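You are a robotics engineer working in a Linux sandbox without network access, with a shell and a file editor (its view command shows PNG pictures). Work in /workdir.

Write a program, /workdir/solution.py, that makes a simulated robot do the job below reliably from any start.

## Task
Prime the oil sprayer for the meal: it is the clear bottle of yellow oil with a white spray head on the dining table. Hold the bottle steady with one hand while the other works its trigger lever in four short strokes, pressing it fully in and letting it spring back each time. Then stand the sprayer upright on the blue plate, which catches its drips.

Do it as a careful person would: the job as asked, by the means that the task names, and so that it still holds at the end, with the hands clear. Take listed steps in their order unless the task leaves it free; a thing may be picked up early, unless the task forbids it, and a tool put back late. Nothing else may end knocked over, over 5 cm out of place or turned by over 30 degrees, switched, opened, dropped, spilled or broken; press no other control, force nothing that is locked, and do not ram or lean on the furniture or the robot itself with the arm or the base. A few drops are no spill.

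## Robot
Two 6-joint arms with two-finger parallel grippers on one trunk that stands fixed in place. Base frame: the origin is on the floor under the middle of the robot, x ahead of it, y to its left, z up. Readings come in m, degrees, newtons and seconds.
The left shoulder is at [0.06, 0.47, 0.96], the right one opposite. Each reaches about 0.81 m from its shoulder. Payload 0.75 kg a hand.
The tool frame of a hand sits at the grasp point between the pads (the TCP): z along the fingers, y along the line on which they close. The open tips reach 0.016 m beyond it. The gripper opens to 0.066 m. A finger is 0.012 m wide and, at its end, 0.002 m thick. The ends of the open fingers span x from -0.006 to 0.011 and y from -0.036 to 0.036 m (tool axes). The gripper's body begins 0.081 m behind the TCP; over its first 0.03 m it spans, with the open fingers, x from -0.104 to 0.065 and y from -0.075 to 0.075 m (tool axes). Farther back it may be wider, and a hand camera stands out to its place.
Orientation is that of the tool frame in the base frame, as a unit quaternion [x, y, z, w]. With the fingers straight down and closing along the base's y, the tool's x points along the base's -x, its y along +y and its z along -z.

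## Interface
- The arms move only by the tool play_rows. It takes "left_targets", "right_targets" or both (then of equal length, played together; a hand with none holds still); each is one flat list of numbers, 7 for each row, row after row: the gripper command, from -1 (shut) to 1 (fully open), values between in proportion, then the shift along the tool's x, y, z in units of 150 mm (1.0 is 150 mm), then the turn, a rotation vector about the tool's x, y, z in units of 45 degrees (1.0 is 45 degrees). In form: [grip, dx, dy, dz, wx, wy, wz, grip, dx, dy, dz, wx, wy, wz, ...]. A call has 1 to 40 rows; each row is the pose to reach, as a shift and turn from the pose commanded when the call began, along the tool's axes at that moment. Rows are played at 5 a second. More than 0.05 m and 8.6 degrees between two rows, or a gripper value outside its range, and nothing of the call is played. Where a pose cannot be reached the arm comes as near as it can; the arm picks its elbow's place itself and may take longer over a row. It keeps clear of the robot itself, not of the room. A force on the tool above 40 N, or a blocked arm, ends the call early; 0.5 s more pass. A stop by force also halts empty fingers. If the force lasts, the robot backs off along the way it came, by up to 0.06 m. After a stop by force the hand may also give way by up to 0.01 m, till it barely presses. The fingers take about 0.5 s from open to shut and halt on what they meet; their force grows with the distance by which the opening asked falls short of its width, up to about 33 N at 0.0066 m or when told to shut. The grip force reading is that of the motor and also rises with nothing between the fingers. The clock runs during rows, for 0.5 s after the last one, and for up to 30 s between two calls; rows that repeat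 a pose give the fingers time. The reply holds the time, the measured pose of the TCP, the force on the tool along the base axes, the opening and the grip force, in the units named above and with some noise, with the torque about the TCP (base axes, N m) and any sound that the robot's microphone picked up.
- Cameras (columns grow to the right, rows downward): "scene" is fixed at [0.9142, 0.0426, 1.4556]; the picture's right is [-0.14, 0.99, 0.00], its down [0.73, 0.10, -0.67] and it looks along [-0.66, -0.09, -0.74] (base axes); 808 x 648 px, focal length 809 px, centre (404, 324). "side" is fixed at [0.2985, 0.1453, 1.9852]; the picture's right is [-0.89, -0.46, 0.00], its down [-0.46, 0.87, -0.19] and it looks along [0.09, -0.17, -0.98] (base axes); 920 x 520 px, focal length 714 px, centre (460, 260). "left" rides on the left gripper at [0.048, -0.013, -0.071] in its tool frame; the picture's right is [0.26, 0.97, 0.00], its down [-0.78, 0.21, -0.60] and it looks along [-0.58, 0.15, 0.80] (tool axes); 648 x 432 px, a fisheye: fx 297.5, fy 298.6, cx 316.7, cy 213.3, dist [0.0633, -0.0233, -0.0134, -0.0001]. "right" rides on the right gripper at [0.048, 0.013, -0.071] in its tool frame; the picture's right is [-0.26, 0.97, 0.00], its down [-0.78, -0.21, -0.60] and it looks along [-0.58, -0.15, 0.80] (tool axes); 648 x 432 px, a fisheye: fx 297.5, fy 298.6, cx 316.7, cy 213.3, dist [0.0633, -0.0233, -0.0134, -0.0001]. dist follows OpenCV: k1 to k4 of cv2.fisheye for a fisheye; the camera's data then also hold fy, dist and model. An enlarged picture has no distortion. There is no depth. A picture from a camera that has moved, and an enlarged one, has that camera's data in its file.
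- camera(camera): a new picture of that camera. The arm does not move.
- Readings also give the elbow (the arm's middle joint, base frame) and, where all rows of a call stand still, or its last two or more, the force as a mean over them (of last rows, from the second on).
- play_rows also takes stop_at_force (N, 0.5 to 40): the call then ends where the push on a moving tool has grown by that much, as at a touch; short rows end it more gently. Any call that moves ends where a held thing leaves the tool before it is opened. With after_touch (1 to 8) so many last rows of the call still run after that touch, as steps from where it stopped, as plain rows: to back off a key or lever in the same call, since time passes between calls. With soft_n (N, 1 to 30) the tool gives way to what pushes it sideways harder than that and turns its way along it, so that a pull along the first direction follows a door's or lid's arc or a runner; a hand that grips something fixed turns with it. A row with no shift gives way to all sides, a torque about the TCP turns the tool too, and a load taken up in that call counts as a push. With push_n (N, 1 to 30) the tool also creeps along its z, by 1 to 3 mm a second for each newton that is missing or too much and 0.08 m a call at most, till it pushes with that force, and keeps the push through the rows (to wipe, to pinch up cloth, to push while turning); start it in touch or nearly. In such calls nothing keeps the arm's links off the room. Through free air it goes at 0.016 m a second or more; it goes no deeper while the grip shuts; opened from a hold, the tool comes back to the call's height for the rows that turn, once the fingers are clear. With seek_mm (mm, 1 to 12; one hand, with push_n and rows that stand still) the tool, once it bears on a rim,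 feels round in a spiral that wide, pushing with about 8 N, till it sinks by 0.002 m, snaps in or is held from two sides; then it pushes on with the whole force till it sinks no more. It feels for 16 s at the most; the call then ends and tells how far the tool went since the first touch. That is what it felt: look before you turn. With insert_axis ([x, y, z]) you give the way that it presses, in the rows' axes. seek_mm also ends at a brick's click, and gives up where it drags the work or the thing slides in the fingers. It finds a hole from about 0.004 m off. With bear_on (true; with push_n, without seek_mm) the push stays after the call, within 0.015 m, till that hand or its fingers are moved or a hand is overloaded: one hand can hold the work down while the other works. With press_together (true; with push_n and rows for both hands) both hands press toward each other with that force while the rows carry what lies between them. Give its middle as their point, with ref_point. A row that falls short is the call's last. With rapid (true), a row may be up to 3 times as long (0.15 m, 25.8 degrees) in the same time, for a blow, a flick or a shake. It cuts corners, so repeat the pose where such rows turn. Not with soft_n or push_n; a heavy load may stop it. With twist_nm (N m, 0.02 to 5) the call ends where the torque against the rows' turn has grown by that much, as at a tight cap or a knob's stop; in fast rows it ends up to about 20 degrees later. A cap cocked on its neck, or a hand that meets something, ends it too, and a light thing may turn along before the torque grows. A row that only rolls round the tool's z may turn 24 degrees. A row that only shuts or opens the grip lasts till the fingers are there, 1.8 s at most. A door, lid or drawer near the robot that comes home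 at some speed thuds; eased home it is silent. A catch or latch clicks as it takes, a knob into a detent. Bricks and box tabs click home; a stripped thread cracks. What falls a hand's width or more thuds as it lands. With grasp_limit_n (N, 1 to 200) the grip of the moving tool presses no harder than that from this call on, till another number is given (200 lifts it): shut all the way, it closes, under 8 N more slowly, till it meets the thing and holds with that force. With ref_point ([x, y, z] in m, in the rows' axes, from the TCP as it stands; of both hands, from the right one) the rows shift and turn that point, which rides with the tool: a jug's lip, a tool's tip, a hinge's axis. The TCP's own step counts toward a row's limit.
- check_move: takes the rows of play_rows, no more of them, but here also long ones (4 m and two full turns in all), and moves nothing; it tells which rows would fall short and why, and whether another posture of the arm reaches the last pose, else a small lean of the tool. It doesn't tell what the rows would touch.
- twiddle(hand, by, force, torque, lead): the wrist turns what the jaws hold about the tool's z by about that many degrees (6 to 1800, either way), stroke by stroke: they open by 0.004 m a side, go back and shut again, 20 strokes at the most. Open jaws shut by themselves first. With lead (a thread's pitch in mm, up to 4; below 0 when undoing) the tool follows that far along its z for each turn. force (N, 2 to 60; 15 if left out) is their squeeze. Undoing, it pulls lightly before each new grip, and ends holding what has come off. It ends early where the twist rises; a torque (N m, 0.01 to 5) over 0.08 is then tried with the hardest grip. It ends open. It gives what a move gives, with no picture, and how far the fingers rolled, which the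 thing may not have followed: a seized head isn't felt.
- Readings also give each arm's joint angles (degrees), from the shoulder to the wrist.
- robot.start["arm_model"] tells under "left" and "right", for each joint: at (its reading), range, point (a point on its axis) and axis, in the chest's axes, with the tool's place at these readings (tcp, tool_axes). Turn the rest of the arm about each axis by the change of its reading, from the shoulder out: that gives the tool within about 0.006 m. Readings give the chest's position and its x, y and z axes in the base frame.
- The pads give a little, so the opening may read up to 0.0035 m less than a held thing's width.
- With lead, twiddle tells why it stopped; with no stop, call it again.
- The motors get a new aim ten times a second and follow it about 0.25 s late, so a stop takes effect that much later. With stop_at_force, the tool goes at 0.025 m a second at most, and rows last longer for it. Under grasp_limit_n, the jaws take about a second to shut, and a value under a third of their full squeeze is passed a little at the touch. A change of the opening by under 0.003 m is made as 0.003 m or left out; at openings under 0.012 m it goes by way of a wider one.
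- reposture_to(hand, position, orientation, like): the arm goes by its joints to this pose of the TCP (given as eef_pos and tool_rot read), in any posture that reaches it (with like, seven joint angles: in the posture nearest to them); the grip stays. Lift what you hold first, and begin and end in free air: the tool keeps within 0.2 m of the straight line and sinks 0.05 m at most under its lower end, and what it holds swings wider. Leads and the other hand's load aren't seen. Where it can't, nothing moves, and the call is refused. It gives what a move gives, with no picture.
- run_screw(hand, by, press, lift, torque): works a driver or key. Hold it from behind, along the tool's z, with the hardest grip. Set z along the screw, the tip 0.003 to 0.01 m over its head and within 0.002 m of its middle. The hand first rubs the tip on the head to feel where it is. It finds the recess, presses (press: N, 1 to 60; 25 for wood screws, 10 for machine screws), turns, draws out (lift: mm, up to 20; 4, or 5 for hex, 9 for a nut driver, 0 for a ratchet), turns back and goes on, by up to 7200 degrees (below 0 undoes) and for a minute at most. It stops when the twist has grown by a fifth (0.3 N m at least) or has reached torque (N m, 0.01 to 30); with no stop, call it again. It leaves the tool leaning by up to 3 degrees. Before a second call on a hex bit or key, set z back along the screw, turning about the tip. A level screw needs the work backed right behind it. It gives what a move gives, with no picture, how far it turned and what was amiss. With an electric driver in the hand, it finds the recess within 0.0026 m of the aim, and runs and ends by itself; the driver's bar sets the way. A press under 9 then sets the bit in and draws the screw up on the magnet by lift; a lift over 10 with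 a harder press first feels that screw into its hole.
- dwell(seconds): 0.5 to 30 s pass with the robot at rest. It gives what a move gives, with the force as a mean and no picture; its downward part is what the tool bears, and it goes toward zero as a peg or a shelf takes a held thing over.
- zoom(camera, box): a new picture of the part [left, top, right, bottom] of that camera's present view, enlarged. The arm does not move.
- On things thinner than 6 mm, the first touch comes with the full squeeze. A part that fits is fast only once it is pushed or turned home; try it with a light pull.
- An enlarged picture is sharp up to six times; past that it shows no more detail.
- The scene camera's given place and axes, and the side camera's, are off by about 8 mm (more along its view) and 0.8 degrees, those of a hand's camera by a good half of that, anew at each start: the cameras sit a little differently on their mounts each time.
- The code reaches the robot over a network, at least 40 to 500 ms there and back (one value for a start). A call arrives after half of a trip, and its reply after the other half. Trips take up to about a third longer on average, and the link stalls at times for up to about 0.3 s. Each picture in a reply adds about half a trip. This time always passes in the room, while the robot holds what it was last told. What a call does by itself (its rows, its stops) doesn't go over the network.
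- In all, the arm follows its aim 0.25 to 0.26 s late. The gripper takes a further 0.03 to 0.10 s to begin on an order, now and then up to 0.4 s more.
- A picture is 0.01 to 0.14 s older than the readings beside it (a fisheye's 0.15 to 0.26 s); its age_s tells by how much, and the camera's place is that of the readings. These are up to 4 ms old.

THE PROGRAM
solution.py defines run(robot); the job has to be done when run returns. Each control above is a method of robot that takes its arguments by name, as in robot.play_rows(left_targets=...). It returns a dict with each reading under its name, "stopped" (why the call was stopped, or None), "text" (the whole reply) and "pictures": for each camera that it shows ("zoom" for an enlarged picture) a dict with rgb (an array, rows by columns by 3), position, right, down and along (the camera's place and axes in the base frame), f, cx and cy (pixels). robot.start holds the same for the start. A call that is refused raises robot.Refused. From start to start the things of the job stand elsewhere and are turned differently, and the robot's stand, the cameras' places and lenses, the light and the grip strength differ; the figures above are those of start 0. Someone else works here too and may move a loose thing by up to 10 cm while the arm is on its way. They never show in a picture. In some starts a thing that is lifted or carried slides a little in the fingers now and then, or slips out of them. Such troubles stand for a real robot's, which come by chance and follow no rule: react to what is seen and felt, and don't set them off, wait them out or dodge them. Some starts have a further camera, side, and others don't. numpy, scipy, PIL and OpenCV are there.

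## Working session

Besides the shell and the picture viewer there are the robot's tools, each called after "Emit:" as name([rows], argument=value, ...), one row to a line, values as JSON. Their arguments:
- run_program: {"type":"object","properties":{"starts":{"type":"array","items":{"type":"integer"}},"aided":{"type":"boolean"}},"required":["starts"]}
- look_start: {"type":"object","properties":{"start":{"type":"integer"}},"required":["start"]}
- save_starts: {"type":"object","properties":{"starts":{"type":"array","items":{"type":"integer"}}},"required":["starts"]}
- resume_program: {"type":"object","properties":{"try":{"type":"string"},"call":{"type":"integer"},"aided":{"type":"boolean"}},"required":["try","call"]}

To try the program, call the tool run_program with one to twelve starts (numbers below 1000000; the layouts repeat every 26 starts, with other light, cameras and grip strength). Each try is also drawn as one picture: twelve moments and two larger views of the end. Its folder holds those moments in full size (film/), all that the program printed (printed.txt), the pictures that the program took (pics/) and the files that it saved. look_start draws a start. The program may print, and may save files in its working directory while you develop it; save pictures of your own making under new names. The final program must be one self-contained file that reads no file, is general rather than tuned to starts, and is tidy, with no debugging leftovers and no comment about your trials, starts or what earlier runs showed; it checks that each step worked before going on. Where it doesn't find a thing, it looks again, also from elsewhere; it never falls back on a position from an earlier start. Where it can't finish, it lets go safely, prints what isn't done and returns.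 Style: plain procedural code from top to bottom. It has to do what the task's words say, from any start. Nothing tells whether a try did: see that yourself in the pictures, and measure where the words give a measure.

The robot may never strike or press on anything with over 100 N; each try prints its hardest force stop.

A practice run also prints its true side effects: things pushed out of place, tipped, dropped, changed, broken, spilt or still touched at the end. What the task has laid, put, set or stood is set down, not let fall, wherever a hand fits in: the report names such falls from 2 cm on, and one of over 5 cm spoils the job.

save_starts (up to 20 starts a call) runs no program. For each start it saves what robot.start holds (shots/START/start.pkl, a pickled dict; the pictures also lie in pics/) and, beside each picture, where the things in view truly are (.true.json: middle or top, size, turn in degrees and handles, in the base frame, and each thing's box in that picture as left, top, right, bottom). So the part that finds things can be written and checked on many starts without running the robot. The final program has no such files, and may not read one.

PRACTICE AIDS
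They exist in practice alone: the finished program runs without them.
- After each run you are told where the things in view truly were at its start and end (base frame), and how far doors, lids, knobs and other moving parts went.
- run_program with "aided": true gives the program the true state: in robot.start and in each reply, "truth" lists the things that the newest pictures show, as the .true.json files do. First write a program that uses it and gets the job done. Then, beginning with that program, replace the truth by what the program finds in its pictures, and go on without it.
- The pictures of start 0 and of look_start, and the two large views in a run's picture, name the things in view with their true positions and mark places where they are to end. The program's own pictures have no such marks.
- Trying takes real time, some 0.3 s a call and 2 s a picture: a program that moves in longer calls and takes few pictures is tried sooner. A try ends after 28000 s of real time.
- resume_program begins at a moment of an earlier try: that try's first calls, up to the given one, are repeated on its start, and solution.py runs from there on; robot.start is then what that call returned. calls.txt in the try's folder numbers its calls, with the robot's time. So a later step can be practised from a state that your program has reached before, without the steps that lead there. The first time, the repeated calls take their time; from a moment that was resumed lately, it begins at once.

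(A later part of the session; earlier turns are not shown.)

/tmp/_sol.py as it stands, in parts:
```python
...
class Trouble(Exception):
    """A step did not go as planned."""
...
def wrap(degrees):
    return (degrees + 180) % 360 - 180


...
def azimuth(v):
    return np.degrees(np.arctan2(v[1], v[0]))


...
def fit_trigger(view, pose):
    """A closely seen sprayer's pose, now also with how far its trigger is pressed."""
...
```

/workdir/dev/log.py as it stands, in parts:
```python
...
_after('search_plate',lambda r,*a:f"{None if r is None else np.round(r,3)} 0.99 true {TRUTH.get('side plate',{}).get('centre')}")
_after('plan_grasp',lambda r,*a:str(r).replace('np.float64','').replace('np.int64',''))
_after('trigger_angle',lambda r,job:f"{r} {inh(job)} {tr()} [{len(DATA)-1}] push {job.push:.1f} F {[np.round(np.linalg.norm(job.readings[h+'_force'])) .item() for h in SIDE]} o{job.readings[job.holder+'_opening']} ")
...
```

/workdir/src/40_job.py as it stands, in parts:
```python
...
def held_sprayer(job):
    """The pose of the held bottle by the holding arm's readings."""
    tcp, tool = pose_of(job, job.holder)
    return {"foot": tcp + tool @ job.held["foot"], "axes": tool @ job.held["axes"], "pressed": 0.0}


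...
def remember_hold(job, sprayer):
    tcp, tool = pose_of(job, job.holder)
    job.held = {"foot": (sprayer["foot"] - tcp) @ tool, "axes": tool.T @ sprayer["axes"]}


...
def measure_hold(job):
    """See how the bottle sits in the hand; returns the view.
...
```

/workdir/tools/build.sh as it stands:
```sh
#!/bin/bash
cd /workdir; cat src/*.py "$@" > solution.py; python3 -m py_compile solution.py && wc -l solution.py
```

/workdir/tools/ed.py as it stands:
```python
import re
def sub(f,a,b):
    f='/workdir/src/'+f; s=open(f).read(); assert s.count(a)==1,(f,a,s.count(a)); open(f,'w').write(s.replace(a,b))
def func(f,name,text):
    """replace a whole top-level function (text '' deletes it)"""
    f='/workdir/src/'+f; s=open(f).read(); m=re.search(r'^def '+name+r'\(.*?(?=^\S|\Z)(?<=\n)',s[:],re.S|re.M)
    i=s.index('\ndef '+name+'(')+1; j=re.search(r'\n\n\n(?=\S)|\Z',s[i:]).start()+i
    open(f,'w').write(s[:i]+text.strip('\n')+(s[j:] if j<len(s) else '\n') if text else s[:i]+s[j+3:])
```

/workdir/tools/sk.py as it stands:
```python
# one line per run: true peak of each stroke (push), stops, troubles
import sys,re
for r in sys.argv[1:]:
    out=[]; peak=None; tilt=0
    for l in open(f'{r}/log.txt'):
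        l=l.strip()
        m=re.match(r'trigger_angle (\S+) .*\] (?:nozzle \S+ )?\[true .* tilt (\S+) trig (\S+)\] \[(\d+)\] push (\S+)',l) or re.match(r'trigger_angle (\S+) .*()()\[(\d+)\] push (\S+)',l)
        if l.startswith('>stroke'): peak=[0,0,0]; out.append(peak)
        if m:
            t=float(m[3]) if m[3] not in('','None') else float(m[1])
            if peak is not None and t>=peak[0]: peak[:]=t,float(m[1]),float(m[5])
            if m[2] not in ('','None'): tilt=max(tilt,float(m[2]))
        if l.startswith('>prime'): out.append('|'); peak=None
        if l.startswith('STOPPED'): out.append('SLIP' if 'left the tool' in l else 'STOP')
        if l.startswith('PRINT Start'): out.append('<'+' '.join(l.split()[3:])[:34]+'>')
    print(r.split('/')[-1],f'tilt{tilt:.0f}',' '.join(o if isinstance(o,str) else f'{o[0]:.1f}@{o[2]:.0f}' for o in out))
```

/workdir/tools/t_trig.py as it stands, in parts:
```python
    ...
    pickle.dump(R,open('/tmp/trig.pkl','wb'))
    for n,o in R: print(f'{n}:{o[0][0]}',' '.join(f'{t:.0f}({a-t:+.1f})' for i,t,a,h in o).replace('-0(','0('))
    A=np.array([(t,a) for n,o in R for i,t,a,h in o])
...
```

```bash
cd /workdir; cat > /tmp/e.py <<'EOF'
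import sys; sys.path.insert(0,'tools')
from ed import *
func('40_job.py','trigger_angle','''
def trigger_angle(job):
    """How far the trigger is pressed, as the holding hand's camera sees it once the fit has settled on the nozzle."""
    view = measure_hold(job)
    sprayer = held_sprayer(job)
    for _ in range(3):
        before, sprayer = sprayer, fit_trigger(view, sprayer)
        if abs(wrap(azimuth(sprayer["axes"][:, 0]) - azimuth(before["axes"][:, 0]))) < 4:
            break
    if sprayer["quality"].get("trigger", 0) < 0.3:
        raise Trouble("the holding hand does not see the trigger")
    remember_hold(job, sprayer)
    return sprayer["pressed"]
''')
EOF
python3 /tmp/e.py; sed -i "s/for n,o in R: print(f'{n}/for n,o in R: print(f'{n}/" tools/t_trig.py; timeout 570 python3 tools/t_trig.py 60 > /tmp/t.txt; tail -5 /tmp/t.txt | sed 's/np.float64//g'; grep -E '591|563|534|569' /tmp/t.txt | grep -v '^off\|^lost'
```

```text
rest 260 mean 0.43 sd 1.63 [-3.7 -2.7  0.8  2.7  3.5]
mid 59 mean -0.05 sd 0.57 [-1.4 -1.  -0.   0.7  1.1]
full 284 mean 0.13 sd 0.41 [-1.8 -0.5  0.2  0.7  1.5]
off [((-1.8), '064_start534', 33, 20.0), ((-1.5), '061_start287', 126, 13.6), ((-1.2), '064_start534', 35, 20.0), ((-1.2), '064_start541', 49, 12.0), ((-1.2), '065_start569', 56, 20.0), ((-1.1), '065_start569', 55, 20.0), ((1.1), '060_start280', 65, 20.0), ((1.5), '065_start563', 31, 20.0)]
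lost [('064_start534', 36)]
064_start534:21 0(+0.2) 11(-0.4) 13(-0.6) 16(-0.8) 19(-0.4) 20(-0.4) 20(-0.3) 0(-0.4) 20(-0.8) 0(-2.5) 20(+0.2) 0(+0.6) 20(-1.8) 20(-1.1) 20(-1.2) 0(+nan)
065_start563:23 0(+0.3) 12(-0.1) 14(+0.6) 20(-0.8) 20(+0.1) 0(+0.8) 20(+0.2) 0(+0.1) 20(+1.5) 0(+0.3) 20(-0.1) 0(-0.3)
065_start569:45 0(+0.5) 16(-0.5) 18(-0.5) 20(-0.4) 20(-0.2) 0(+0.1) 20(-0.5) 0(-0.2) 20(-0.5) 0(+0.1) 20(-1.1) 20(-1.2) 0(-0.4)
065_start591:63 0(+2.6) 17(+0.4) 19(+0.2) 0(-0.3) 15(-0.3) 16(-0.3) 20(-0.1) 0(+1.0) 20(+0.3) 0(-0.0) 20(-0.2) 0(+3.1)
```

```bash
cd /workdir; bash tools/build.sh dev/log.py; cp -r src bak/src_run066
```

```text
1691 solution.py
```

Emit:
run_program(starts=[624,625,626,627,628,629,630,631,632,633,634,635], aided=true)

```text
start 624: the program ran to its end; ended at 213 s after 117 calls; force stops 0; side effects: none; picture: runs/066_start624/film.png
truly, at the start (base frame, m): oil sprayer middle [0.487, -0.123, 0.87], turned -35.0 degrees; oil sprayer trigger middle [0.456, -0.101, 0.943], turned to -0.0 degrees (shut 0.0, open 20.0); side plate middle [0.51, 0.07, 0.761], turned 90.0 degrees; mug middle [0.624, -0.367, 0.798], turned -110.0 degrees
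truly, at the end (base frame, m): oil sprayer middle [0.515, 0.067, 0.875], turned -26.0 degrees; oil sprayer trigger middle [0.481, 0.084, 0.948], turned to -0.0 degrees (shut 0.0, open 20.0); side plate middle [0.51, 0.07, 0.761], turned 90.0 degrees
truly, parts that move: oil sprayer trigger turns from 0 (shut) to 20 (open) degrees: -0 at the start, -0 to 20 on the way, -0 at the end
The sprayer is primed and stands on the blue plate.

start 625: the program ran to its end; ended at 378 s after 234 calls; force stops 0; side effects: none; picture: runs/066_start625/film.png
truly, at the start (base frame, m): oil sprayer middle [0.343, -0.22, 0.87], turned 175.0 degrees; oil sprayer trigger middle [0.38, -0.224, 0.943], turned to -0.0 degrees (shut 0.0, open 20.0); side plate middle [0.544, 0.019, 0.761], turned 130.0 degrees; mug middle [0.322, -0.418, 0.798], turned -155.0 degrees; tea jug middle [0.653, -0.378, 0.807], turned -115.0 degrees; dinner plate middle [0.481, -0.58, 0.761], turned 45.0 degrees
truly, at the end (base frame, m): oil sprayer middle [0.544, 0.008, 0.875], turned -29.0 degrees; oil sprayer trigger middle [0.511, 0.026, 0.948], turned to -0.0 degrees (shut 0.0, open 20.0); side plate middle [0.544, 0.019, 0.761], turned 130.0 degrees; mug middle [0.322, -0.418, 0.798], turned -155.0 degrees
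truly, parts that move: oil sprayer trigger turns from 0 (shut) to 20 (open) degrees: -0 at the start, -0 to 20 on the way, -0 at the end
The sprayer is primed and stands on the blue plate.

start 626: the program ran to its end; ended at 204 s after 135 calls; force stops 0; side effects: none; picture: runs/066_start626/film.png
truly, at the start (base frame, m): oil sprayer middle [0.59, -0.208, 0.87], turned 71.0 degrees; oil sprayer trigger middle [0.578, -0.243, 0.943], turned to -0.0 degrees (shut 0.0, open 20.0); side plate middle [0.509, 0.045, 0.761], turned -89.0 degrees; mug middle [0.624, -0.367, 0.798], turned -110.0 degrees
truly, at the end (base frame, m): oil sprayer middle [0.513, 0.048, 0.875], turned 179.0 degrees; oil sprayer trigger middle [0.55, 0.048, 0.948], turned to -0.0 degrees (shut 0.0, open 20.0); side plate middle [0.509, 0.045, 0.761], turned -89.0 degrees; mug middle [0.624, -0.367, 0.798], turned -110.0 degrees
truly, parts that move: oil sprayer trigger turns from 0 (shut) to 20 (open) degrees: -0 at the start, -0 to 20 on the way, -0 at the end
The sprayer is primed and stands on the blue plate.

start 627: the program ran to its end; ended at 234 s after 120 calls; force stops 0; side effects: none; picture: runs/066_start627/film.png
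truly, at the start (base frame, m): oil sprayer middle [0.635, -0.182, 0.87], turned -91.0 degrees; oil sprayer trigger middle [0.636, -0.144, 0.943], turned to -0.0 degrees (shut 0.0, open 20.0); side plate middle [0.494, 0.074, 0.761], turned -5.0 degrees; mug middle [0.624, -0.317, 0.798], turned -110.0 degrees
truly, at the end (base frame, m): oil sprayer middle [0.487, 0.082, 0.875], turned -4.0 degrees; oil sprayer trigger middle [0.449, 0.084, 0.948], turned to -0.0 degrees (shut 0.0, open 20.0); side plate middle [0.494, 0.074, 0.761], turned -5.0 degrees
truly, parts that move: oil sprayer trigger turns from 0 (shut) to 20 (open) degrees: -0 at the start, -0 to 20 on the way, -0 at the end
The sprayer is primed and stands on the blue plate.

start 628: the program ran to its end; ended at 231 s after 118 calls; force stops 0; side effects: none; picture: runs/066_start628/film.png
truly, at the start (base frame, m): oil sprayer middle [0.536, -0.122, 0.87], turned -62.0 degrees; oil sprayer trigger middle [0.519, -0.089, 0.943], turned to -0.0 degrees (shut 0.0, open 20.0); side plate middle [0.51, 0.07, 0.761], turned 90.0 degrees
truly, at the end (base frame, m): oil sprayer middle [0.511, 0.065, 0.875], turned -24.0 degrees; oil sprayer trigger middle [0.477, 0.081, 0.948], turned to -0.0 degrees (shut 0.0, open 20.0); side plate middle [0.51, 0.07, 0.761], turned 90.0 degrees
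truly, parts that move: oil sprayer trigger turns from 0 (shut) to 20 (open) degrees: -0 at the start, -0 to 20 on the way, -0 at the end
The sprayer is primed and stands on the blue plate.

start 629: the program ran to its end; ended at 300 s after 177 calls; force stops 0; side effects: none; picture: runs/066_start629/film.png
truly, at the start (base frame, m): oil sprayer middle [0.627, -0.172, 0.87], turned 152.0 degrees; oil sprayer trigger middle [0.66, -0.19, 0.943], turned to -0.0 degrees (shut 0.0, open 20.0); side plate middle [0.51, 0.12, 0.761], turned 90.0 degrees
truly, at the end (base frame, m): oil sprayer middle [0.514, 0.12, 0.875], turned -149.0 degrees; oil sprayer trigger middle [0.546, 0.139, 0.948], turned to -0.0 degrees (shut 0.0, open 20.0); side plate middle [0.51, 0.12, 0.761], turned 90.0 degrees
truly, parts that move: oil sprayer trigger turns from 0 (shut) to 20 (open) degrees: -0 at the start, -0 to 20 on the way, -0 at the end
The sprayer is primed and stands on the blue plate.

start 630: the program ran to its end; ended at 192 s after 113 calls; force stops 0; side effects: none; picture: runs/066_start630/film.png
truly, at the start (base frame, m): oil sprayer middle [0.559, -0.042, 0.87], turned -9.0 degrees; oil sprayer trigger middle [0.522, -0.037, 0.943], turned to -0.0 degrees (shut 0.0, open 20.0); side plate middle [0.51, 0.12, 0.761], turned 90.0 degrees; mug middle [0.624, -0.317, 0.798], turned -110.0 degrees
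truly, at the end (base frame, m): oil sprayer middle [0.508, 0.126, 0.875], turned -20.0 degrees; oil sprayer trigger middle [0.473, 0.139, 0.948], turned to -0.0 degrees (shut 0.0, open 20.0); side plate middle [0.51, 0.12, 0.761], turned 90.0 degrees
truly, parts that move: oil sprayer trigger turns from 0 (shut) to 20 (open) degrees: -0 at the start, -0 to 20 on the way, -0 at the end
The sprayer is primed and stands on the blue plate.

start 631: the program ran to its end; ended at 326 s after 187 calls; force stops 0; side effects: none; picture: runs/066_start631/film.png
truly, at the start (base frame, m): oil sprayer middle [0.559, -0.131, 0.87], turned 138.0 degrees; oil sprayer trigger middle [0.587, -0.156, 0.943], turned to -0.0 degrees (shut 0.0, open 20.0); side plate middle [0.51, 0.07, 0.761], turned 90.0 degrees
truly, at the end (base frame, m): oil sprayer middle [0.494, 0.07, 0.875], turned -24.0 degrees; oil sprayer trigger middle [0.46, 0.085, 0.948], turned to -0.0 degrees (shut 0.0, open 20.0); side plate middle [0.51, 0.07, 0.761], turned 90.0 degrees; mug middle [0.624, -0.367, 0.798], turned -110.0 degrees
truly, parts that move: oil sprayer trigger turns from 0 (shut) to 20 (open) degrees: -0 at the start, -0 to 20 on the way, -0 at the end
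The sprayer is primed and stands on the blue plate.

start 632: the program ran to its end; ended at 183 s after 116 calls; force stops 0; side effects: none; picture: runs/066_start632/film.png
truly, at the start (base frame, m): oil sprayer middle [0.604, -0.129, 0.87], turned -47.0 degrees; oil sprayer trigger middle [0.579, -0.102, 0.943], turned to -0.0 degrees (shut 0.0, open 20.0); side plate middle [0.51, 0.12, 0.761], turned 90.0 degrees
truly, at the end (base frame, m): oil sprayer middle [0.512, 0.113, 0.875], turned -21.0 degrees; oil sprayer trigger middle [0.477, 0.126, 0.948], turned to -0.0 degrees (shut 0.0, open 20.0); side plate middle [0.51, 0.12, 0.761], turned 90.0 degrees
truly, parts that move: oil sprayer trigger turns from 0 (shut) to 20 (open) degrees: -0 at the start, -0 to 20 on the way, -0 at the end
The sprayer is primed and stands on the blue plate.

start 633: the program ran to its end; ended at 367 s after 232 calls; force stops 0; side effects: none; picture: runs/066_start633/film.png
truly, at the start (base frame, m): oil sprayer middle [0.461, -0.06, 0.87], turned 112.0 degrees; oil sprayer trigger middle [0.475, -0.095, 0.943], turned to -0.0 degrees (shut 0.0, open 20.0); side plate middle [0.47, 0.115, 0.761], turned 3.0 degrees; mug middle [0.624, -0.267, 0.798], turned -110.0 degrees
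truly, at the end (base frame, m): oil sprayer middle [0.47, 0.105, 0.875], turned 13.0 degrees; oil sprayer trigger middle [0.434, 0.096, 0.948], turned to -0.0 degrees (shut 0.0, open 20.0); side plate middle [0.47, 0.115, 0.761], turned 3.0 degrees; mug middle [0.624, -0.267, 0.798], turned -110.0 degrees
truly, parts that move: oil sprayer trigger turns from 0 (shut) to 20 (open) degrees: -0 at the start, -0 to 20 on the way, -0 at the end
Starting again: the bottle has slid in the fingers
The sprayer is primed and stands on the blue plate.

start 634: the program ran to its end; ended at 343 s after 207 calls; force stops 0; side effects: none; picture: runs/066_start634/film.png
truly, at the start (base frame, m): oil sprayer middle [0.545, -0.191, 0.87], turned -142.0 degrees; oil sprayer trigger middle [0.575, -0.167, 0.943], turned to -0.0 degrees (shut 0.0, open 20.0); side plate middle [0.483, -0.018, 0.761], turned -91.0 degrees; mug middle [0.624, -0.367, 0.798], turned -110.0 degrees
truly, at the end (base frame, m): oil sprayer middle [0.473, -0.016, 0.875], turned 0.0 degrees; oil sprayer trigger middle [0.436, -0.017, 0.948], turned to -0.0 degrees (shut 0.0, open 20.0); side plate middle [0.483, -0.018, 0.761], turned -91.0 degrees
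truly, parts that move: oil sprayer trigger turns from 0 (shut) to 20 (open) degrees: -0 at the start, -0 to 20 on the way, -0 at the end
Starting again: a move of the right hand was stopped: stopped in row 14 (right hand): the held thing left the tool; the commanded pose is now the measured one
Starting again: the bottle has slid in the fingers
The sprayer is primed and stands on the blue plate.

start 635: the program ran to its end; ended at 311 s after 186 calls; force stops 0; side effects: none; picture: runs/066_start635/film.png
truly, at the start (base frame, m): oil sprayer middle [0.536, -0.176, 0.87], turned -169.0 degrees; oil sprayer trigger middle [0.573, -0.169, 0.943], turned to -0.0 degrees (shut 0.0, open 20.0); side plate middle [0.478, 0.054, 0.761], turned -90.0 degrees; mug middle [0.624, -0.367, 0.798], turned -110.0 degrees
truly, at the end (base frame, m): oil sprayer middle [0.489, 0.053, 0.875], turned 161.0 degrees; oil sprayer trigger middle [0.524, 0.04, 0.948], turned to -0.0 degrees (shut 0.0, open 20.0); side plate middle [0.478, 0.054, 0.761], turned -90.0 degrees; mug middle [0.624, -0.367, 0.798], turned -110.0 degrees
truly, parts that move: oil sprayer trigger turns from 0 (shut) to 20 (open) degrees: -0 at the start, -0 to 20 on the way, -0 at the end
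The sprayer is primed and stands on the blue plate.
```

```bash
cd /workdir; python3 tools/sk.py runs/066_*; grep -B3 -A42 STOPPED runs/066_start634/log.txt | grep -v '^left_\|^right_' | cut -c1-185 | head -50
```

```text
066_start624 tilt4 | 20.0@16 20.0@16 20.0@16 20.0@16
066_start625 tilt5 | 20.0@18 20.0@18 20.0@18 20.0@18
066_start626 tilt5 | 20.0@12 20.0@12 20.0@12 20.0@12
066_start627 tilt8 | 20.0@18 20.0@18 20.0@20 20.0@20
066_start628 tilt9 | 20.0@8 19.9@8 20.0@12 20.0@12
066_start629 tilt4 | 20.0@18 20.0@16 20.0@16 20.0@16
066_start630 tilt4 | 20.0@16 20.0@16 20.0@16 20.0@16
066_start631 tilt5 | 20.0@18 20.0@18 20.0@18 20.0@18
066_start632 tilt4 | 19.8@16 20.0@16 20.0@16 20.0@16
066_start633 tilt3 <the bottle has slid in the fingers> | 20.0@18 20.0@16 20.0@16 20.0@16
066_start634 tilt3 SLIP <a move of the right hand was stopp> <the bottle has slid in the fingers> | 20.0@8 20.0@8 20.0@8 20.0@8
066_start635 tilt16 | 20.0@24 20.0@22 20.0@22 20.0@22
  drive r [ 0.548 -0.203  0.883] F[10 11 -8] o0.0578 err [-0.4 -0.6 -2.5] [-0.2  0.1 -0. ] t43.1 [true (0.541,-0.194,0.785) nz 38 tilt 0 trig -0.0]
  fit [12] foot [ 0.5429 -0.1973  0.7742] lean [ 2.5 -2.7] nz 36.0 q [0.74, 0.38, 1.26]
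  hold grip point in tool [-3.  -0.  -1.6] axis [-55.4  -0.5 -14.8] nozzle 81.3 z0.785 [true (0.541,-0.194,0.785) nz 38 tilt 0 trig -0.0]
  STOPPED play_rows stopped in row 14 (right hand): the held thing left the tool; the commanded pose is now the measured one | t: 47.8
  drive r [ 0.539 -0.167  0.901] F[-4 -4 -1] o0.0424 err [ 1.2 -1.7  8.6] [ 0.  -0.5 -1.7] t47.8 [true (0.529,-0.158,0.749) nz 64 tilt 2 trig -0.0]
PRINT Starting again: a move of the right hand was stopped: stopped in row 14 (right hand): the held thing left the tool; the commanded pose is now the measured one
>stand #27
  >straighten #27
    fit [13] foot [ 0.5359 -0.1699  0.7386] lean [0.8 0.9] nz 60.7 q [0.27, 0.6, 0.77]
    fit [13] foot [ 0.5359 -0.17    0.7386] lean [0.8 0.9] nz 60.7 q [0.27, 0.6, 0.77]
    fit [13] foot [ 0.5279 -0.1636  0.7417] lean [ 3.  -0.8] nz 60.8 q [0.69, 0.44, 0.8]
    hold grip point in tool [46.7 -0.8  8.7] axis [-55.4   1.3 -14.6] nozzle 80.8 z0.753 [true (0.529,-0.158,0.749) nz 64 tilt 2 trig -0.0]
  >set_down #28
    drive r [ 0.542 -0.168  0.9  ] F[-1 -1  6] o0.0422 err [ 2.3 -0.4  9.7] [-0.4 -0.7  0.1] t51.3 [true (0.530,-0.158,0.750) nz 64 tilt 2 trig -0.0]
    drive r [ 0.544 -0.168  0.9  ] F[ -6 -10  14] o0.0422 err [ 4.4 -1.2 19.4] [-0.5 -1.7  0.1] t53.9 [true (0.532,-0.159,0.750) nz 65 tilt 2 trig -0.0]
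  fit [14] foot [ 0.5367 -0.1704  0.7385] lean [2.2 0.5] nz 60.8 q [0.37, 0.64, 0.85]
  fit [14] foot [ 0.5368 -0.1705  0.7384] lean [2.1 0.6] nz 60.8 q [0.35, 0.65, 0.85]
  fit [14] foot [ 0.5252 -0.1621  0.7409] lean [ 5.3 -1.7] nz 60.8 q [0.69, 0.48, 0.76]
  hold grip point in tool [48.4 -2.8 11.5] axis [-55.5   2.3 -14.1] nozzle 80.4 z0.750 [true (0.532,-0.159,0.750) nz 65 tilt 2 trig -0.0]
  travel r [ 0.544 -0.169  0.9  ] F[-6 -8  0] o0.0422 err [ 0.3 -0.3  0.1] q[50.3, 41.4, 0.0, 87.7, 90.9, -64.5, -52.8] t56.3
  set_grip r [ 0.544 -0.169  0.9  ] F[-4 -6 -1] o0.0659 [true (0.530,-0.159,0.750) nz 64 tilt 1 trig -0.0]
  fit [15] foot [ 0.5366 -0.1693  0.7379] lean [ 1.3 -0.1] nz 60.7 q [0.3, 0.64, 0.72]
  fit [15] foot [ 0.5266 -0.1607  0.7407] lean [ 4.  -2.4] nz 60.8 q [0.57, 0.46, 0.81]
>release #34 right
  drive r [ 0.52  -0.159  0.898] F[ 1  3 -3] o0.066 err [-0.3  1.4 -2.1] [-0.4  0.1  0.4] t61.0 [true (0.530,-0.160,0.750) nz 64 tilt 0 trig -0.0]
  fit [16] foot [ 0.5371 -0.1705  0.736 ] lean [ 0.6 -0.6] nz 60.8 q [0.39, 0.56, 0.8]
  fit [16] foot [ 0.5242 -0.1617  0.739 ] lean [ 4.2 -3. ] nz 60.8 q [0.58, 0.44, 0.74]
  drive r [ 0.497 -0.149  0.896] F[ 5  8 -3] o0.066 err [-0.3  1.1 -1.9] [ 0.2  0.1 -0. ] t64.0 [true (0.530,-0.160,0.750) nz 64 tilt 0 trig -0.0]
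  fit [17] foot [ 0.5148 -0.1518  0.7327] lean [ 5.5 -5.1] nz 60.6 q [0.4, 0.62, 0.91]
  fit [17] foot [ 0.5235 -0.1627  0.7379] lean [ 4.4 -3. ] nz 60.9 q [0.54, 0.44, 0.68]
  drive r [ 0.472 -0.142  0.897] F[-2 -5 -1] o0.066 err [-1.  -1.   0.9] [-0.4  0.1  0.1] t67.0 [true (0.530,-0.160,0.750) nz 64 tilt 0 trig -0.0]
  fit [18] foot [ 0.5021 -0.1508  0.7368] lean [ 9.2 -5.9] nz 60.8 q [0.51, 0.7, 0.94]
  fit [18] foot [ 0.5141 -0.1593  0.7355] lean [ 6.4 -3.8] nz 60.8 q [0.42, 0.74, 0.64]
  drive r [ 0.449 -0.131  0.896] F[ 2  3 -4] o0.066 err [ 0.4  2.5 -1.1] [0.3 0.1 0.1] t70.1 [true (0.530,-0.160,0.750) nz 64 tilt 0 trig -0.0]
  fit [19] foot [ 0.5027 -0.1489  0.7362] lean [ 9.3 -6.7] nz 60.6 q [0.44, 0.69, 1.05]
  fit [19] foot [ 0.5132 -0.1591  0.7342] lean [ 6.7 -4.1] nz 60.8 q [0.54, 0.7, 0.65]
  drive r [ 0.425 -0.121  0.897] F[ 3  8 -2] o0.066 err [-0.7  1.2  1.1] [ 0.3 -0.2  0.1] t73.2 [true (0.530,-0.160,0.750) nz 64 tilt 0 trig -0.0]
  fit [20] foot [ 0.4962 -0.1466  0.7368] lean [10.9 -7.4] nz 60.7 q [0.45, 0.59, 1.16]
```

Emit:
run_program(starts=[636,637,638,639,640,641,642,643,644,645,646,647], aided=true)

```text
start 636: the program ran to its end; ended at 282 s after 175 calls; force stops 1, the hardest at 40 N; side effects: none; picture: runs/067_start636/film.png
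truly, at the start (base frame, m): oil sprayer middle [0.594, -0.167, 0.87], turned -135.0 degrees; oil sprayer trigger middle [0.62, -0.14, 0.943], turned to -0.0 degrees (shut 0.0, open 20.0); side plate middle [0.51, 0.07, 0.761], turned 90.0 degrees
truly, at the end (base frame, m): oil sprayer middle [0.503, 0.062, 0.875], turned -30.0 degrees; oil sprayer trigger middle [0.471, 0.081, 0.948], turned to -0.0 degrees (shut 0.0, open 20.0); side plate middle [0.51, 0.07, 0.761], turned 90.0 degrees
truly, parts that move: oil sprayer trigger turns from 0 (shut) to 20 (open) degrees: -0 at the start, -0 to 20 on the way, -0 at the end
The sprayer is primed and stands on the blue plate.

start 637: the program ran to its end; ended at 218 s after 126 calls; force stops 0; side effects: none; picture: runs/067_start637/film.png
truly, at the start (base frame, m): oil sprayer middle [0.514, -0.03, 0.87], turned 62.0 degrees; oil sprayer trigger middle [0.497, -0.064, 0.943], turned to -0.0 degrees (shut 0.0, open 20.0); side plate middle [0.49, 0.236, 0.761], turned -7.0 degrees
truly, at the end (base frame, m): oil sprayer middle [0.49, 0.226, 0.875], turned 16.0 degrees; oil sprayer trigger middle [0.454, 0.216, 0.948], turned to -0.0 degrees (shut 0.0, open 20.0); side plate middle [0.49, 0.236, 0.761], turned -7.0 degrees
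truly, parts that move: oil sprayer trigger turns from 0 (shut) to 20 (open) degrees: -0 at the start, -0 to 20 on the way, -0 at the end
The sprayer is primed and stands on the blue plate.

start 638: the program ran to its end; ended at 334 s after 190 calls; force stops 0; side effects: none; picture: runs/067_start638/film.png
truly, at the start (base frame, m): oil sprayer middle [0.607, -0.189, 0.87], turned 118.0 degrees; oil sprayer trigger middle [0.625, -0.221, 0.943], turned to -0.0 degrees (shut 0.0, open 20.0); side plate middle [0.478, 0.019, 0.761], turned 88.0 degrees; mug middle [0.624, -0.367, 0.798], turned -110.0 degrees
truly, at the end (base frame, m): oil sprayer middle [0.485, 0.024, 0.875], turned -177.0 degrees; oil sprayer trigger middle [0.522, 0.026, 0.948], turned to -0.0 degrees (shut 0.0, open 20.0); side plate middle [0.478, 0.019, 0.761], turned 88.0 degrees
truly, parts that move: oil sprayer trigger turns from 0 (shut) to 20 (open) degrees: -0 at the start, -0 to 20 on the way, -0 at the end
Starting again: the bottle has slid in the fingers
The sprayer is primed and stands on the blue plate.

start 639: the program ran to its end; ended at 291 s after 174 calls; force stops 0; side effects: none; picture: runs/067_start639/film.png
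truly, at the start (base frame, m): oil sprayer middle [0.543, -0.187, 0.87], turned 145.0 degrees; oil sprayer trigger middle [0.574, -0.209, 0.943], turned to -0.0 degrees (shut 0.0, open 20.0); side plate middle [0.56, 0.07, 0.761], turned 90.0 degrees
truly, at the end (base frame, m): oil sprayer middle [0.558, 0.063, 0.875], turned -34.0 degrees; oil sprayer trigger middle [0.527, 0.084, 0.948], turned to -0.0 degrees (shut 0.0, open 20.0); side plate middle [0.56, 0.07, 0.761], turned 90.0 degrees
truly, parts that move: oil sprayer trigger turns from 0 (shut) to 20 (open) degrees: -0 at the start, -0 to 20 on the way, -0 at the end
The sprayer is primed and stands on the blue plate.

start 640: the program ran to its end; ended at 355 s after 178 calls; force stops 0; side effects: none; picture: runs/067_start640/film.png
truly, at the start (base frame, m): oil sprayer middle [0.341, -0.148, 0.87], turned -23.0 degrees; oil sprayer trigger middle [0.307, -0.134, 0.943], turned to -0.0 degrees (shut 0.0, open 20.0); side plate middle [0.52, -0.055, 0.761], turned 132.0 degrees; mug middle [0.322, -0.418, 0.798], turned -155.0 degrees
truly, at the end (base frame, m): oil sprayer middle [0.523, -0.06, 0.875], turned -15.0 degrees; oil sprayer trigger middle [0.487, -0.05, 0.948], turned to -0.0 degrees (shut 0.0, open 20.0); side plate middle [0.52, -0.055, 0.761], turned 132.0 degrees; mug middle [0.322, -0.418, 0.798], turned -155.0 degrees
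truly, parts that move: oil sprayer trigger turns from 0 (shut) to 20 (open) degrees: -0 at the start, -0 to 20 on the way, -0 at the end
The sprayer is primed and stands on the blue plate.

start 641: the program ran to its end; ended at 232 s after 132 calls; force stops 0; side effects: none; picture: runs/067_start641/film.png
truly, at the start (base frame, m): oil sprayer middle [0.526, -0.168, 0.87], turned 101.0 degrees; oil sprayer trigger middle [0.533, -0.205, 0.943], turned to -0.0 degrees (shut 0.0, open 20.0); side plate middle [0.525, 0.064, 0.761], turned 0.0 degrees
truly, at the end (base frame, m): oil sprayer middle [0.532, 0.056, 0.875], turned 167.0 degrees; oil sprayer trigger middle [0.568, 0.047, 0.948], turned to -0.0 degrees (shut 0.0, open 20.0); side plate middle [0.525, 0.064, 0.761], turned 0.0 degrees
truly, parts that move: oil sprayer trigger turns from 0 (shut) to 20 (open) degrees: -0 at the start, -0 to 20 on the way, -0 at the end
The sprayer is primed and stands on the blue plate.

start 642: the program ran to its end; ended at 329 s after 180 calls; force stops 0; side effects: none; picture: runs/067_start642/film.png
truly, at the start (base frame, m): oil sprayer middle [0.468, -0.111, 0.87], turned -94.0 degrees; oil sprayer trigger middle [0.471, -0.073, 0.943], turned to -0.0 degrees (shut 0.0, open 20.0); side plate middle [0.48, 0.164, 0.761], turned -179.0 degrees; mug middle [0.624, -0.317, 0.798], turned -110.0 degrees
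truly, at the end (base frame, m): oil sprayer middle [0.493, 0.174, 0.875], turned -149.0 degrees; oil sprayer trigger middle [0.525, 0.194, 0.948], turned to -0.0 degrees (shut 0.0, open 20.0); side plate middle [0.48, 0.164, 0.761], turned -179.0 degrees
truly, parts that move: oil sprayer trigger turns from 0 (shut) to 20 (open) degrees: -0 at the start, -0 to 20 on the way, -0 at the end
The sprayer is primed and stands on the blue plate.

start 643: the program ran to its end; ended at 346 s after 181 calls; force stops 0; side effects: none; picture: runs/067_start643/film.png
truly, at the start (base frame, m): oil sprayer middle [0.34, -0.162, 0.87], turned -117.0 degrees; oil sprayer trigger middle [0.356, -0.128, 0.943], turned to -0.0 degrees (shut 0.0, open 20.0); side plate middle [0.552, -0.028, 0.761], turned 45.0 degrees; mug middle [0.322, -0.418, 0.798], turned -155.0 degrees
truly, at the end (base frame, m): oil sprayer middle [0.547, -0.031, 0.875], turned -20.0 degrees; oil sprayer trigger middle [0.512, -0.018, 0.948], turned to -0.0 degrees (shut 0.0, open 20.0); side plate middle [0.552, -0.028, 0.761], turned 45.0 degrees; mug middle [0.322, -0.418, 0.798], turned -155.0 degrees
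truly, parts that move: oil sprayer trigger turns from 0 (shut) to 20 (open) degrees: -0 at the start, -0 to 20 on the way, -0 at the end
The sprayer is primed and stands on the blue plate.

start 644: the program ran to its end; ended at 341 s after 179 calls; force stops 0; side effects: none; picture: runs/067_start644/film.png
truly, at the start (base frame, m): oil sprayer middle [0.366, -0.145, 0.87], turned 93.0 degrees; oil sprayer trigger middle [0.367, -0.182, 0.943], turned to -0.0 degrees (shut 0.0, open 20.0); side plate middle [0.552, -0.028, 0.761], turned 45.0 degrees; mug middle [0.322, -0.418, 0.798], turned -155.0 degrees
truly, at the end (base frame, m): oil sprayer middle [0.548, -0.028, 0.875], turned 13.0 degrees; oil sprayer trigger middle [0.512, -0.037, 0.948], turned to -0.0 degrees (shut 0.0, open 20.0); side plate middle [0.552, -0.028, 0.761], turned 45.0 degrees; mug middle [0.322, -0.418, 0.798], turned -155.0 degrees
truly, parts that move: oil sprayer trigger turns from 0 (shut) to 20 (open) degrees: -0 at the start, -0 to 20 on the way, -0 at the end
The sprayer is primed and stands on the blue plate.

start 645: the program ran to its end; ended at 271 s after 170 calls; force stops 0; side effects: none; picture: runs/067_start645/film.png
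truly, at the start (base frame, m): oil sprayer middle [0.675, -0.129, 0.87], turned -8.0 degrees; oil sprayer trigger middle [0.638, -0.125, 0.943], turned to -0.0 degrees (shut 0.0, open 20.0); side plate middle [0.508, -0.008, 0.761], turned 6.0 degrees; mug middle [0.624, -0.417, 0.798], turned -110.0 degrees
truly, at the end (base frame, m): oil sprayer middle [0.508, -0.007, 0.875], turned -7.0 degrees; oil sprayer trigger middle [0.471, -0.002, 0.948], turned to -0.0 degrees (shut 0.0, open 20.0); side plate middle [0.508, -0.008, 0.761], turned 6.0 degrees
truly, parts that move: oil sprayer trigger turns from 0 (shut) to 20 (open) degrees: -0 at the start, -0 to 20 on the way, -0 at the end
The sprayer is primed and stands on the blue plate.

start 646: the program ran to its end; ended at 464 s after 310 calls; force stops 0; side effects: none; picture: runs/067_start646/film.png
truly, at the start (base frame, m): oil sprayer middle [0.517, -0.038, 0.87], turned -87.0 degrees; oil sprayer trigger middle [0.515, -0.001, 0.943], turned to -0.0 degrees (shut 0.0, open 20.0); side plate middle [0.488, 0.249, 0.761], turned 93.0 degrees
truly, at the end (base frame, m): oil sprayer middle [0.495, 0.25, 0.875], turned -176.0 degrees; oil sprayer trigger middle [0.532, 0.253, 0.948], turned to -0.0 degrees (shut 0.0, open 20.0); side plate middle [0.488, 0.249, 0.761], turned 92.0 degrees
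truly, parts that move: oil sprayer trigger turns from 0 (shut) to 20 (open) degrees: -0 at the start, -0 to 20 on the way, -0 at the end
Starting again: the bottle has slid in the fingers
Starting again: a move of the left hand was stopped: stopped in row 6 (left hand): the held thing left the tool; the commanded pose is now the measured one
The sprayer is primed and stands on the blue plate.

start 647: the program ran to its end; ended at 289 s after 171 calls; force stops 0; side effects: none; picture: runs/067_start647/film.png
truly, at the start (base frame, m): oil sprayer middle [0.318, -0.196, 0.87], turned -109.0 degrees; oil sprayer trigger middle [0.33, -0.16, 0.943], turned to -0.0 degrees (shut 0.0, open 20.0); side plate middle [0.526, 0.006, 0.761], turned -47.0 degrees; mug middle [0.322, -0.418, 0.798], turned -155.0 degrees; tea jug middle [0.653, -0.378, 0.807], turned -115.0 degrees
truly, at the end (base frame, m): oil sprayer middle [0.533, -0.002, 0.875], turned 175.0 degrees; oil sprayer trigger middle [0.57, -0.005, 0.948], turned to -0.0 degrees (shut 0.0, open 20.0); side plate middle [0.526, 0.006, 0.761], turned -47.0 degrees; mug middle [0.322, -0.418, 0.798], turned -155.0 degrees
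truly, parts that move: oil sprayer trigger turns from 0 (shut) to 20 (open) degrees: -0 at the start, -0 to 20 on the way, -0 at the end
The sprayer is primed and stands on the blue plate.
```

```bash
cd /workdir; python3 tools/sk.py runs/067_*; grep -B4 -A14 STOPPED runs/067_start636/log.txt | grep -v '^left_\|^right_' | cut -c1-200; echo; grep -E '^ *(trigger_angle|>prime)' runs/066_start635/log.txt | sed -E 's/trigger_angle ([-0-9]+\.[0-9])[0-9e-]* grip point in tool/\1/; s/\[true //; s/ F \[.*//; s/ +/ /g' | tail -n 9 | cut -c1-150
```

```text
067_start636 tilt6 | 20.0@18 19.2@18 -0.0@18 STOP 20.0@18
067_start637 tilt9 | 20.0@23 20.0@21 20.0@21 20.0@21
067_start638 tilt12 | 20.0@18 20.0@18 <the bottle has slid in the fingers> | 20.0@18 20.0@16
067_start639 tilt10 | 20.0@8 20.0@8 20.0@8 20.0@12
067_start640 tilt10 | 20.0@16 20.0@16 20.0@16 20.0@16
067_start641 tilt12 | 20.0@16 20.0@16 20.0@18 20.0@30
067_start642 tilt6 | 19.0@8 20.0@12 20.0@8 20.0@8
067_start643 tilt6 | 20.0@20 20.0@20 20.0@22 20.0@20
067_start644 tilt7 | 20.0@22 20.0@20 20.0@20 20.0@20
067_start645 tilt5 | 20.0@12 20.0@12 20.0@12 20.0@12
067_start646 tilt5 <the bottle has slid in the fingers> SLIP <a move of the left hand was stoppe> | 20.0@16 20.0@16 20.0@16 20.0@16
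067_start647 tilt7 | 20.0@12 20.0@8 20.0@8 20.0@8
    trigger_angle 19.177509834966717 grip point in tool [-0.9 -0.5  2.2] axis [-55.3  -3.3 -14.7] nozzle 87.1 [true (0.492,-0.120,0.796) nz 163 tilt 4 trig 18.9] [52] push 20.0 F [21.0, 21.0] o0.0587 
  trigger_angle 1.2157140536514286 grip point in tool [-1.1 -0.5  2.1] axis [-55.1  -3.5 -15.1] nozzle 88.7 [true (0.488,-0.119,0.794) nz 164 tilt 4 trig -0.0] [53] push 18.0 F [12.0, 4.0] o0.0587 
  travel l [ 0.406 -0.114  0.962] F[-5  6  0] o0.0 err [-0.5 -0.2 -0. ] q[44.3, 54.9, 0.0, 52.5, -91.7, -61.5, 66.9] t198.7
  >stroke #120 left 1.0 True
    STOPPED play_rows stopped in row 4 (left hand): the force on the tool passed its limit at 40 N (the readings are from after the stop); the commanded pose is now the measured one | t: 200.6
    trigger_angle 4.921229131230675 grip point in tool [-1.1 -0.6  1.9] axis [-55.4  -4.3 -13.9] nozzle 88.8 [true (0.501,-0.129,0.795) nz 161 tilt 6 trig 0.0] [54] push 18.0 F [6.0, 6.0] o0.059 
  trigger_angle 0.6174446533214049 grip point in tool [-1.3 -0.6  1.9] axis [-55.1  -4.3 -15. ] nozzle 88.9 [true (0.482,-0.113,0.793) nz 165 tilt 5 trig -0.0] [55] push 18.0 F [19.0, 3.0] o0.0587 
  drive l [ 0.403 -0.106  0.956] F[-4  4 -3] o0.0 err [ 2.1  1.8 -7.8] [ 0.2  0.1 -0.1] t206.4 [true (0.481,-0.112,0.792) nz 165 tilt 5 trig -0.0]
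  drive l [ 0.404 -0.106  0.958] F[ 17 -17  -4] o0.0 err [ 2.5  1.2 -5.6] [0.2 0.5 0.2] t208.2 [true (0.481,-0.112,0.792) nz 165 tilt 5 trig -0.0]
  drive l [ 0.402 -0.107  0.965] F[-5  4 -4] o0.0 err [0.4 0.4 2. ] [0.  0.1 0.2] t210.0 [true (0.481,-0.112,0.791) nz 165 tilt 5 trig -0.0]
  travel l [ 0.402 -0.107  0.965] F[-6  6  0] o0.0 err [-0.1  0.1 -0.3] q[44.2, 52.6, 0.0, 56.5, -90.2, -61.8, 64.6] t210.8

 19.6 [-6.4 4.6 -4.8] axis [-54.8 8.3 -14.7] nozzle -95.8 (0.455,0.034,0.782) nz 3 tilt 10 trig 20.0] [54] push 22.5
 19.7 [-7. 4.9 -5.2] axis [-54.6 9.6 -14.5] nozzle -96.3 (0.455,0.034,0.782) nz 3 tilt 12 trig 20.0] [55] push 24.5
 0.8 [-7. 5. -5.5] axis [-54.2 9.6 -15.8] nozzle -96.6 (0.457,0.033,0.785) nz 1 tilt 9 trig -0.0] [56] push 22.5
 19.7 [-8.9 6.7 -6.7] axis [-52.9 14.1 -16.8] nozzle -99.7 (0.452,0.032,0.783) nz 1 tilt 15 trig 20.0] [57] push 22.5
 0.9 [-7.4 5.7 -6.6] axis [-53.5 11.4 -17. ] nozzle -98.9 (0.457,0.031,0.784) nz 0 tilt 11 trig -0.0] [58] push 22.5
 19.8 [-9. 6.8 -6.9] axis [-52.9 14.6 -16.5] nozzle -99.9 (0.454,0.030,0.784) nz 1 tilt 16 trig 20.0] [59] push 22.5
 0.6 [-6.9 5.5 -6.7] axis [-53.2 10.7 -18.3] nozzle -99.0 (0.457,0.032,0.785) nz -1 tilt 11 trig -0.0] [60] push 22.5
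 19.8 [-8.5 6.6 -7.1] axis [-52.8 13.9 -17.3] nozzle -100.2 (0.453,0.029,0.782) nz 1 tilt 16 trig 20.0] [61] push 22.5
 0.6 [-7. 5.5 -7. ] axis [-53. 10.7 -19. ] nozzle -99.4 (0.456,0.031,0.782) nz -2 tilt 11 trig -0.0] [62] push 22.5
```

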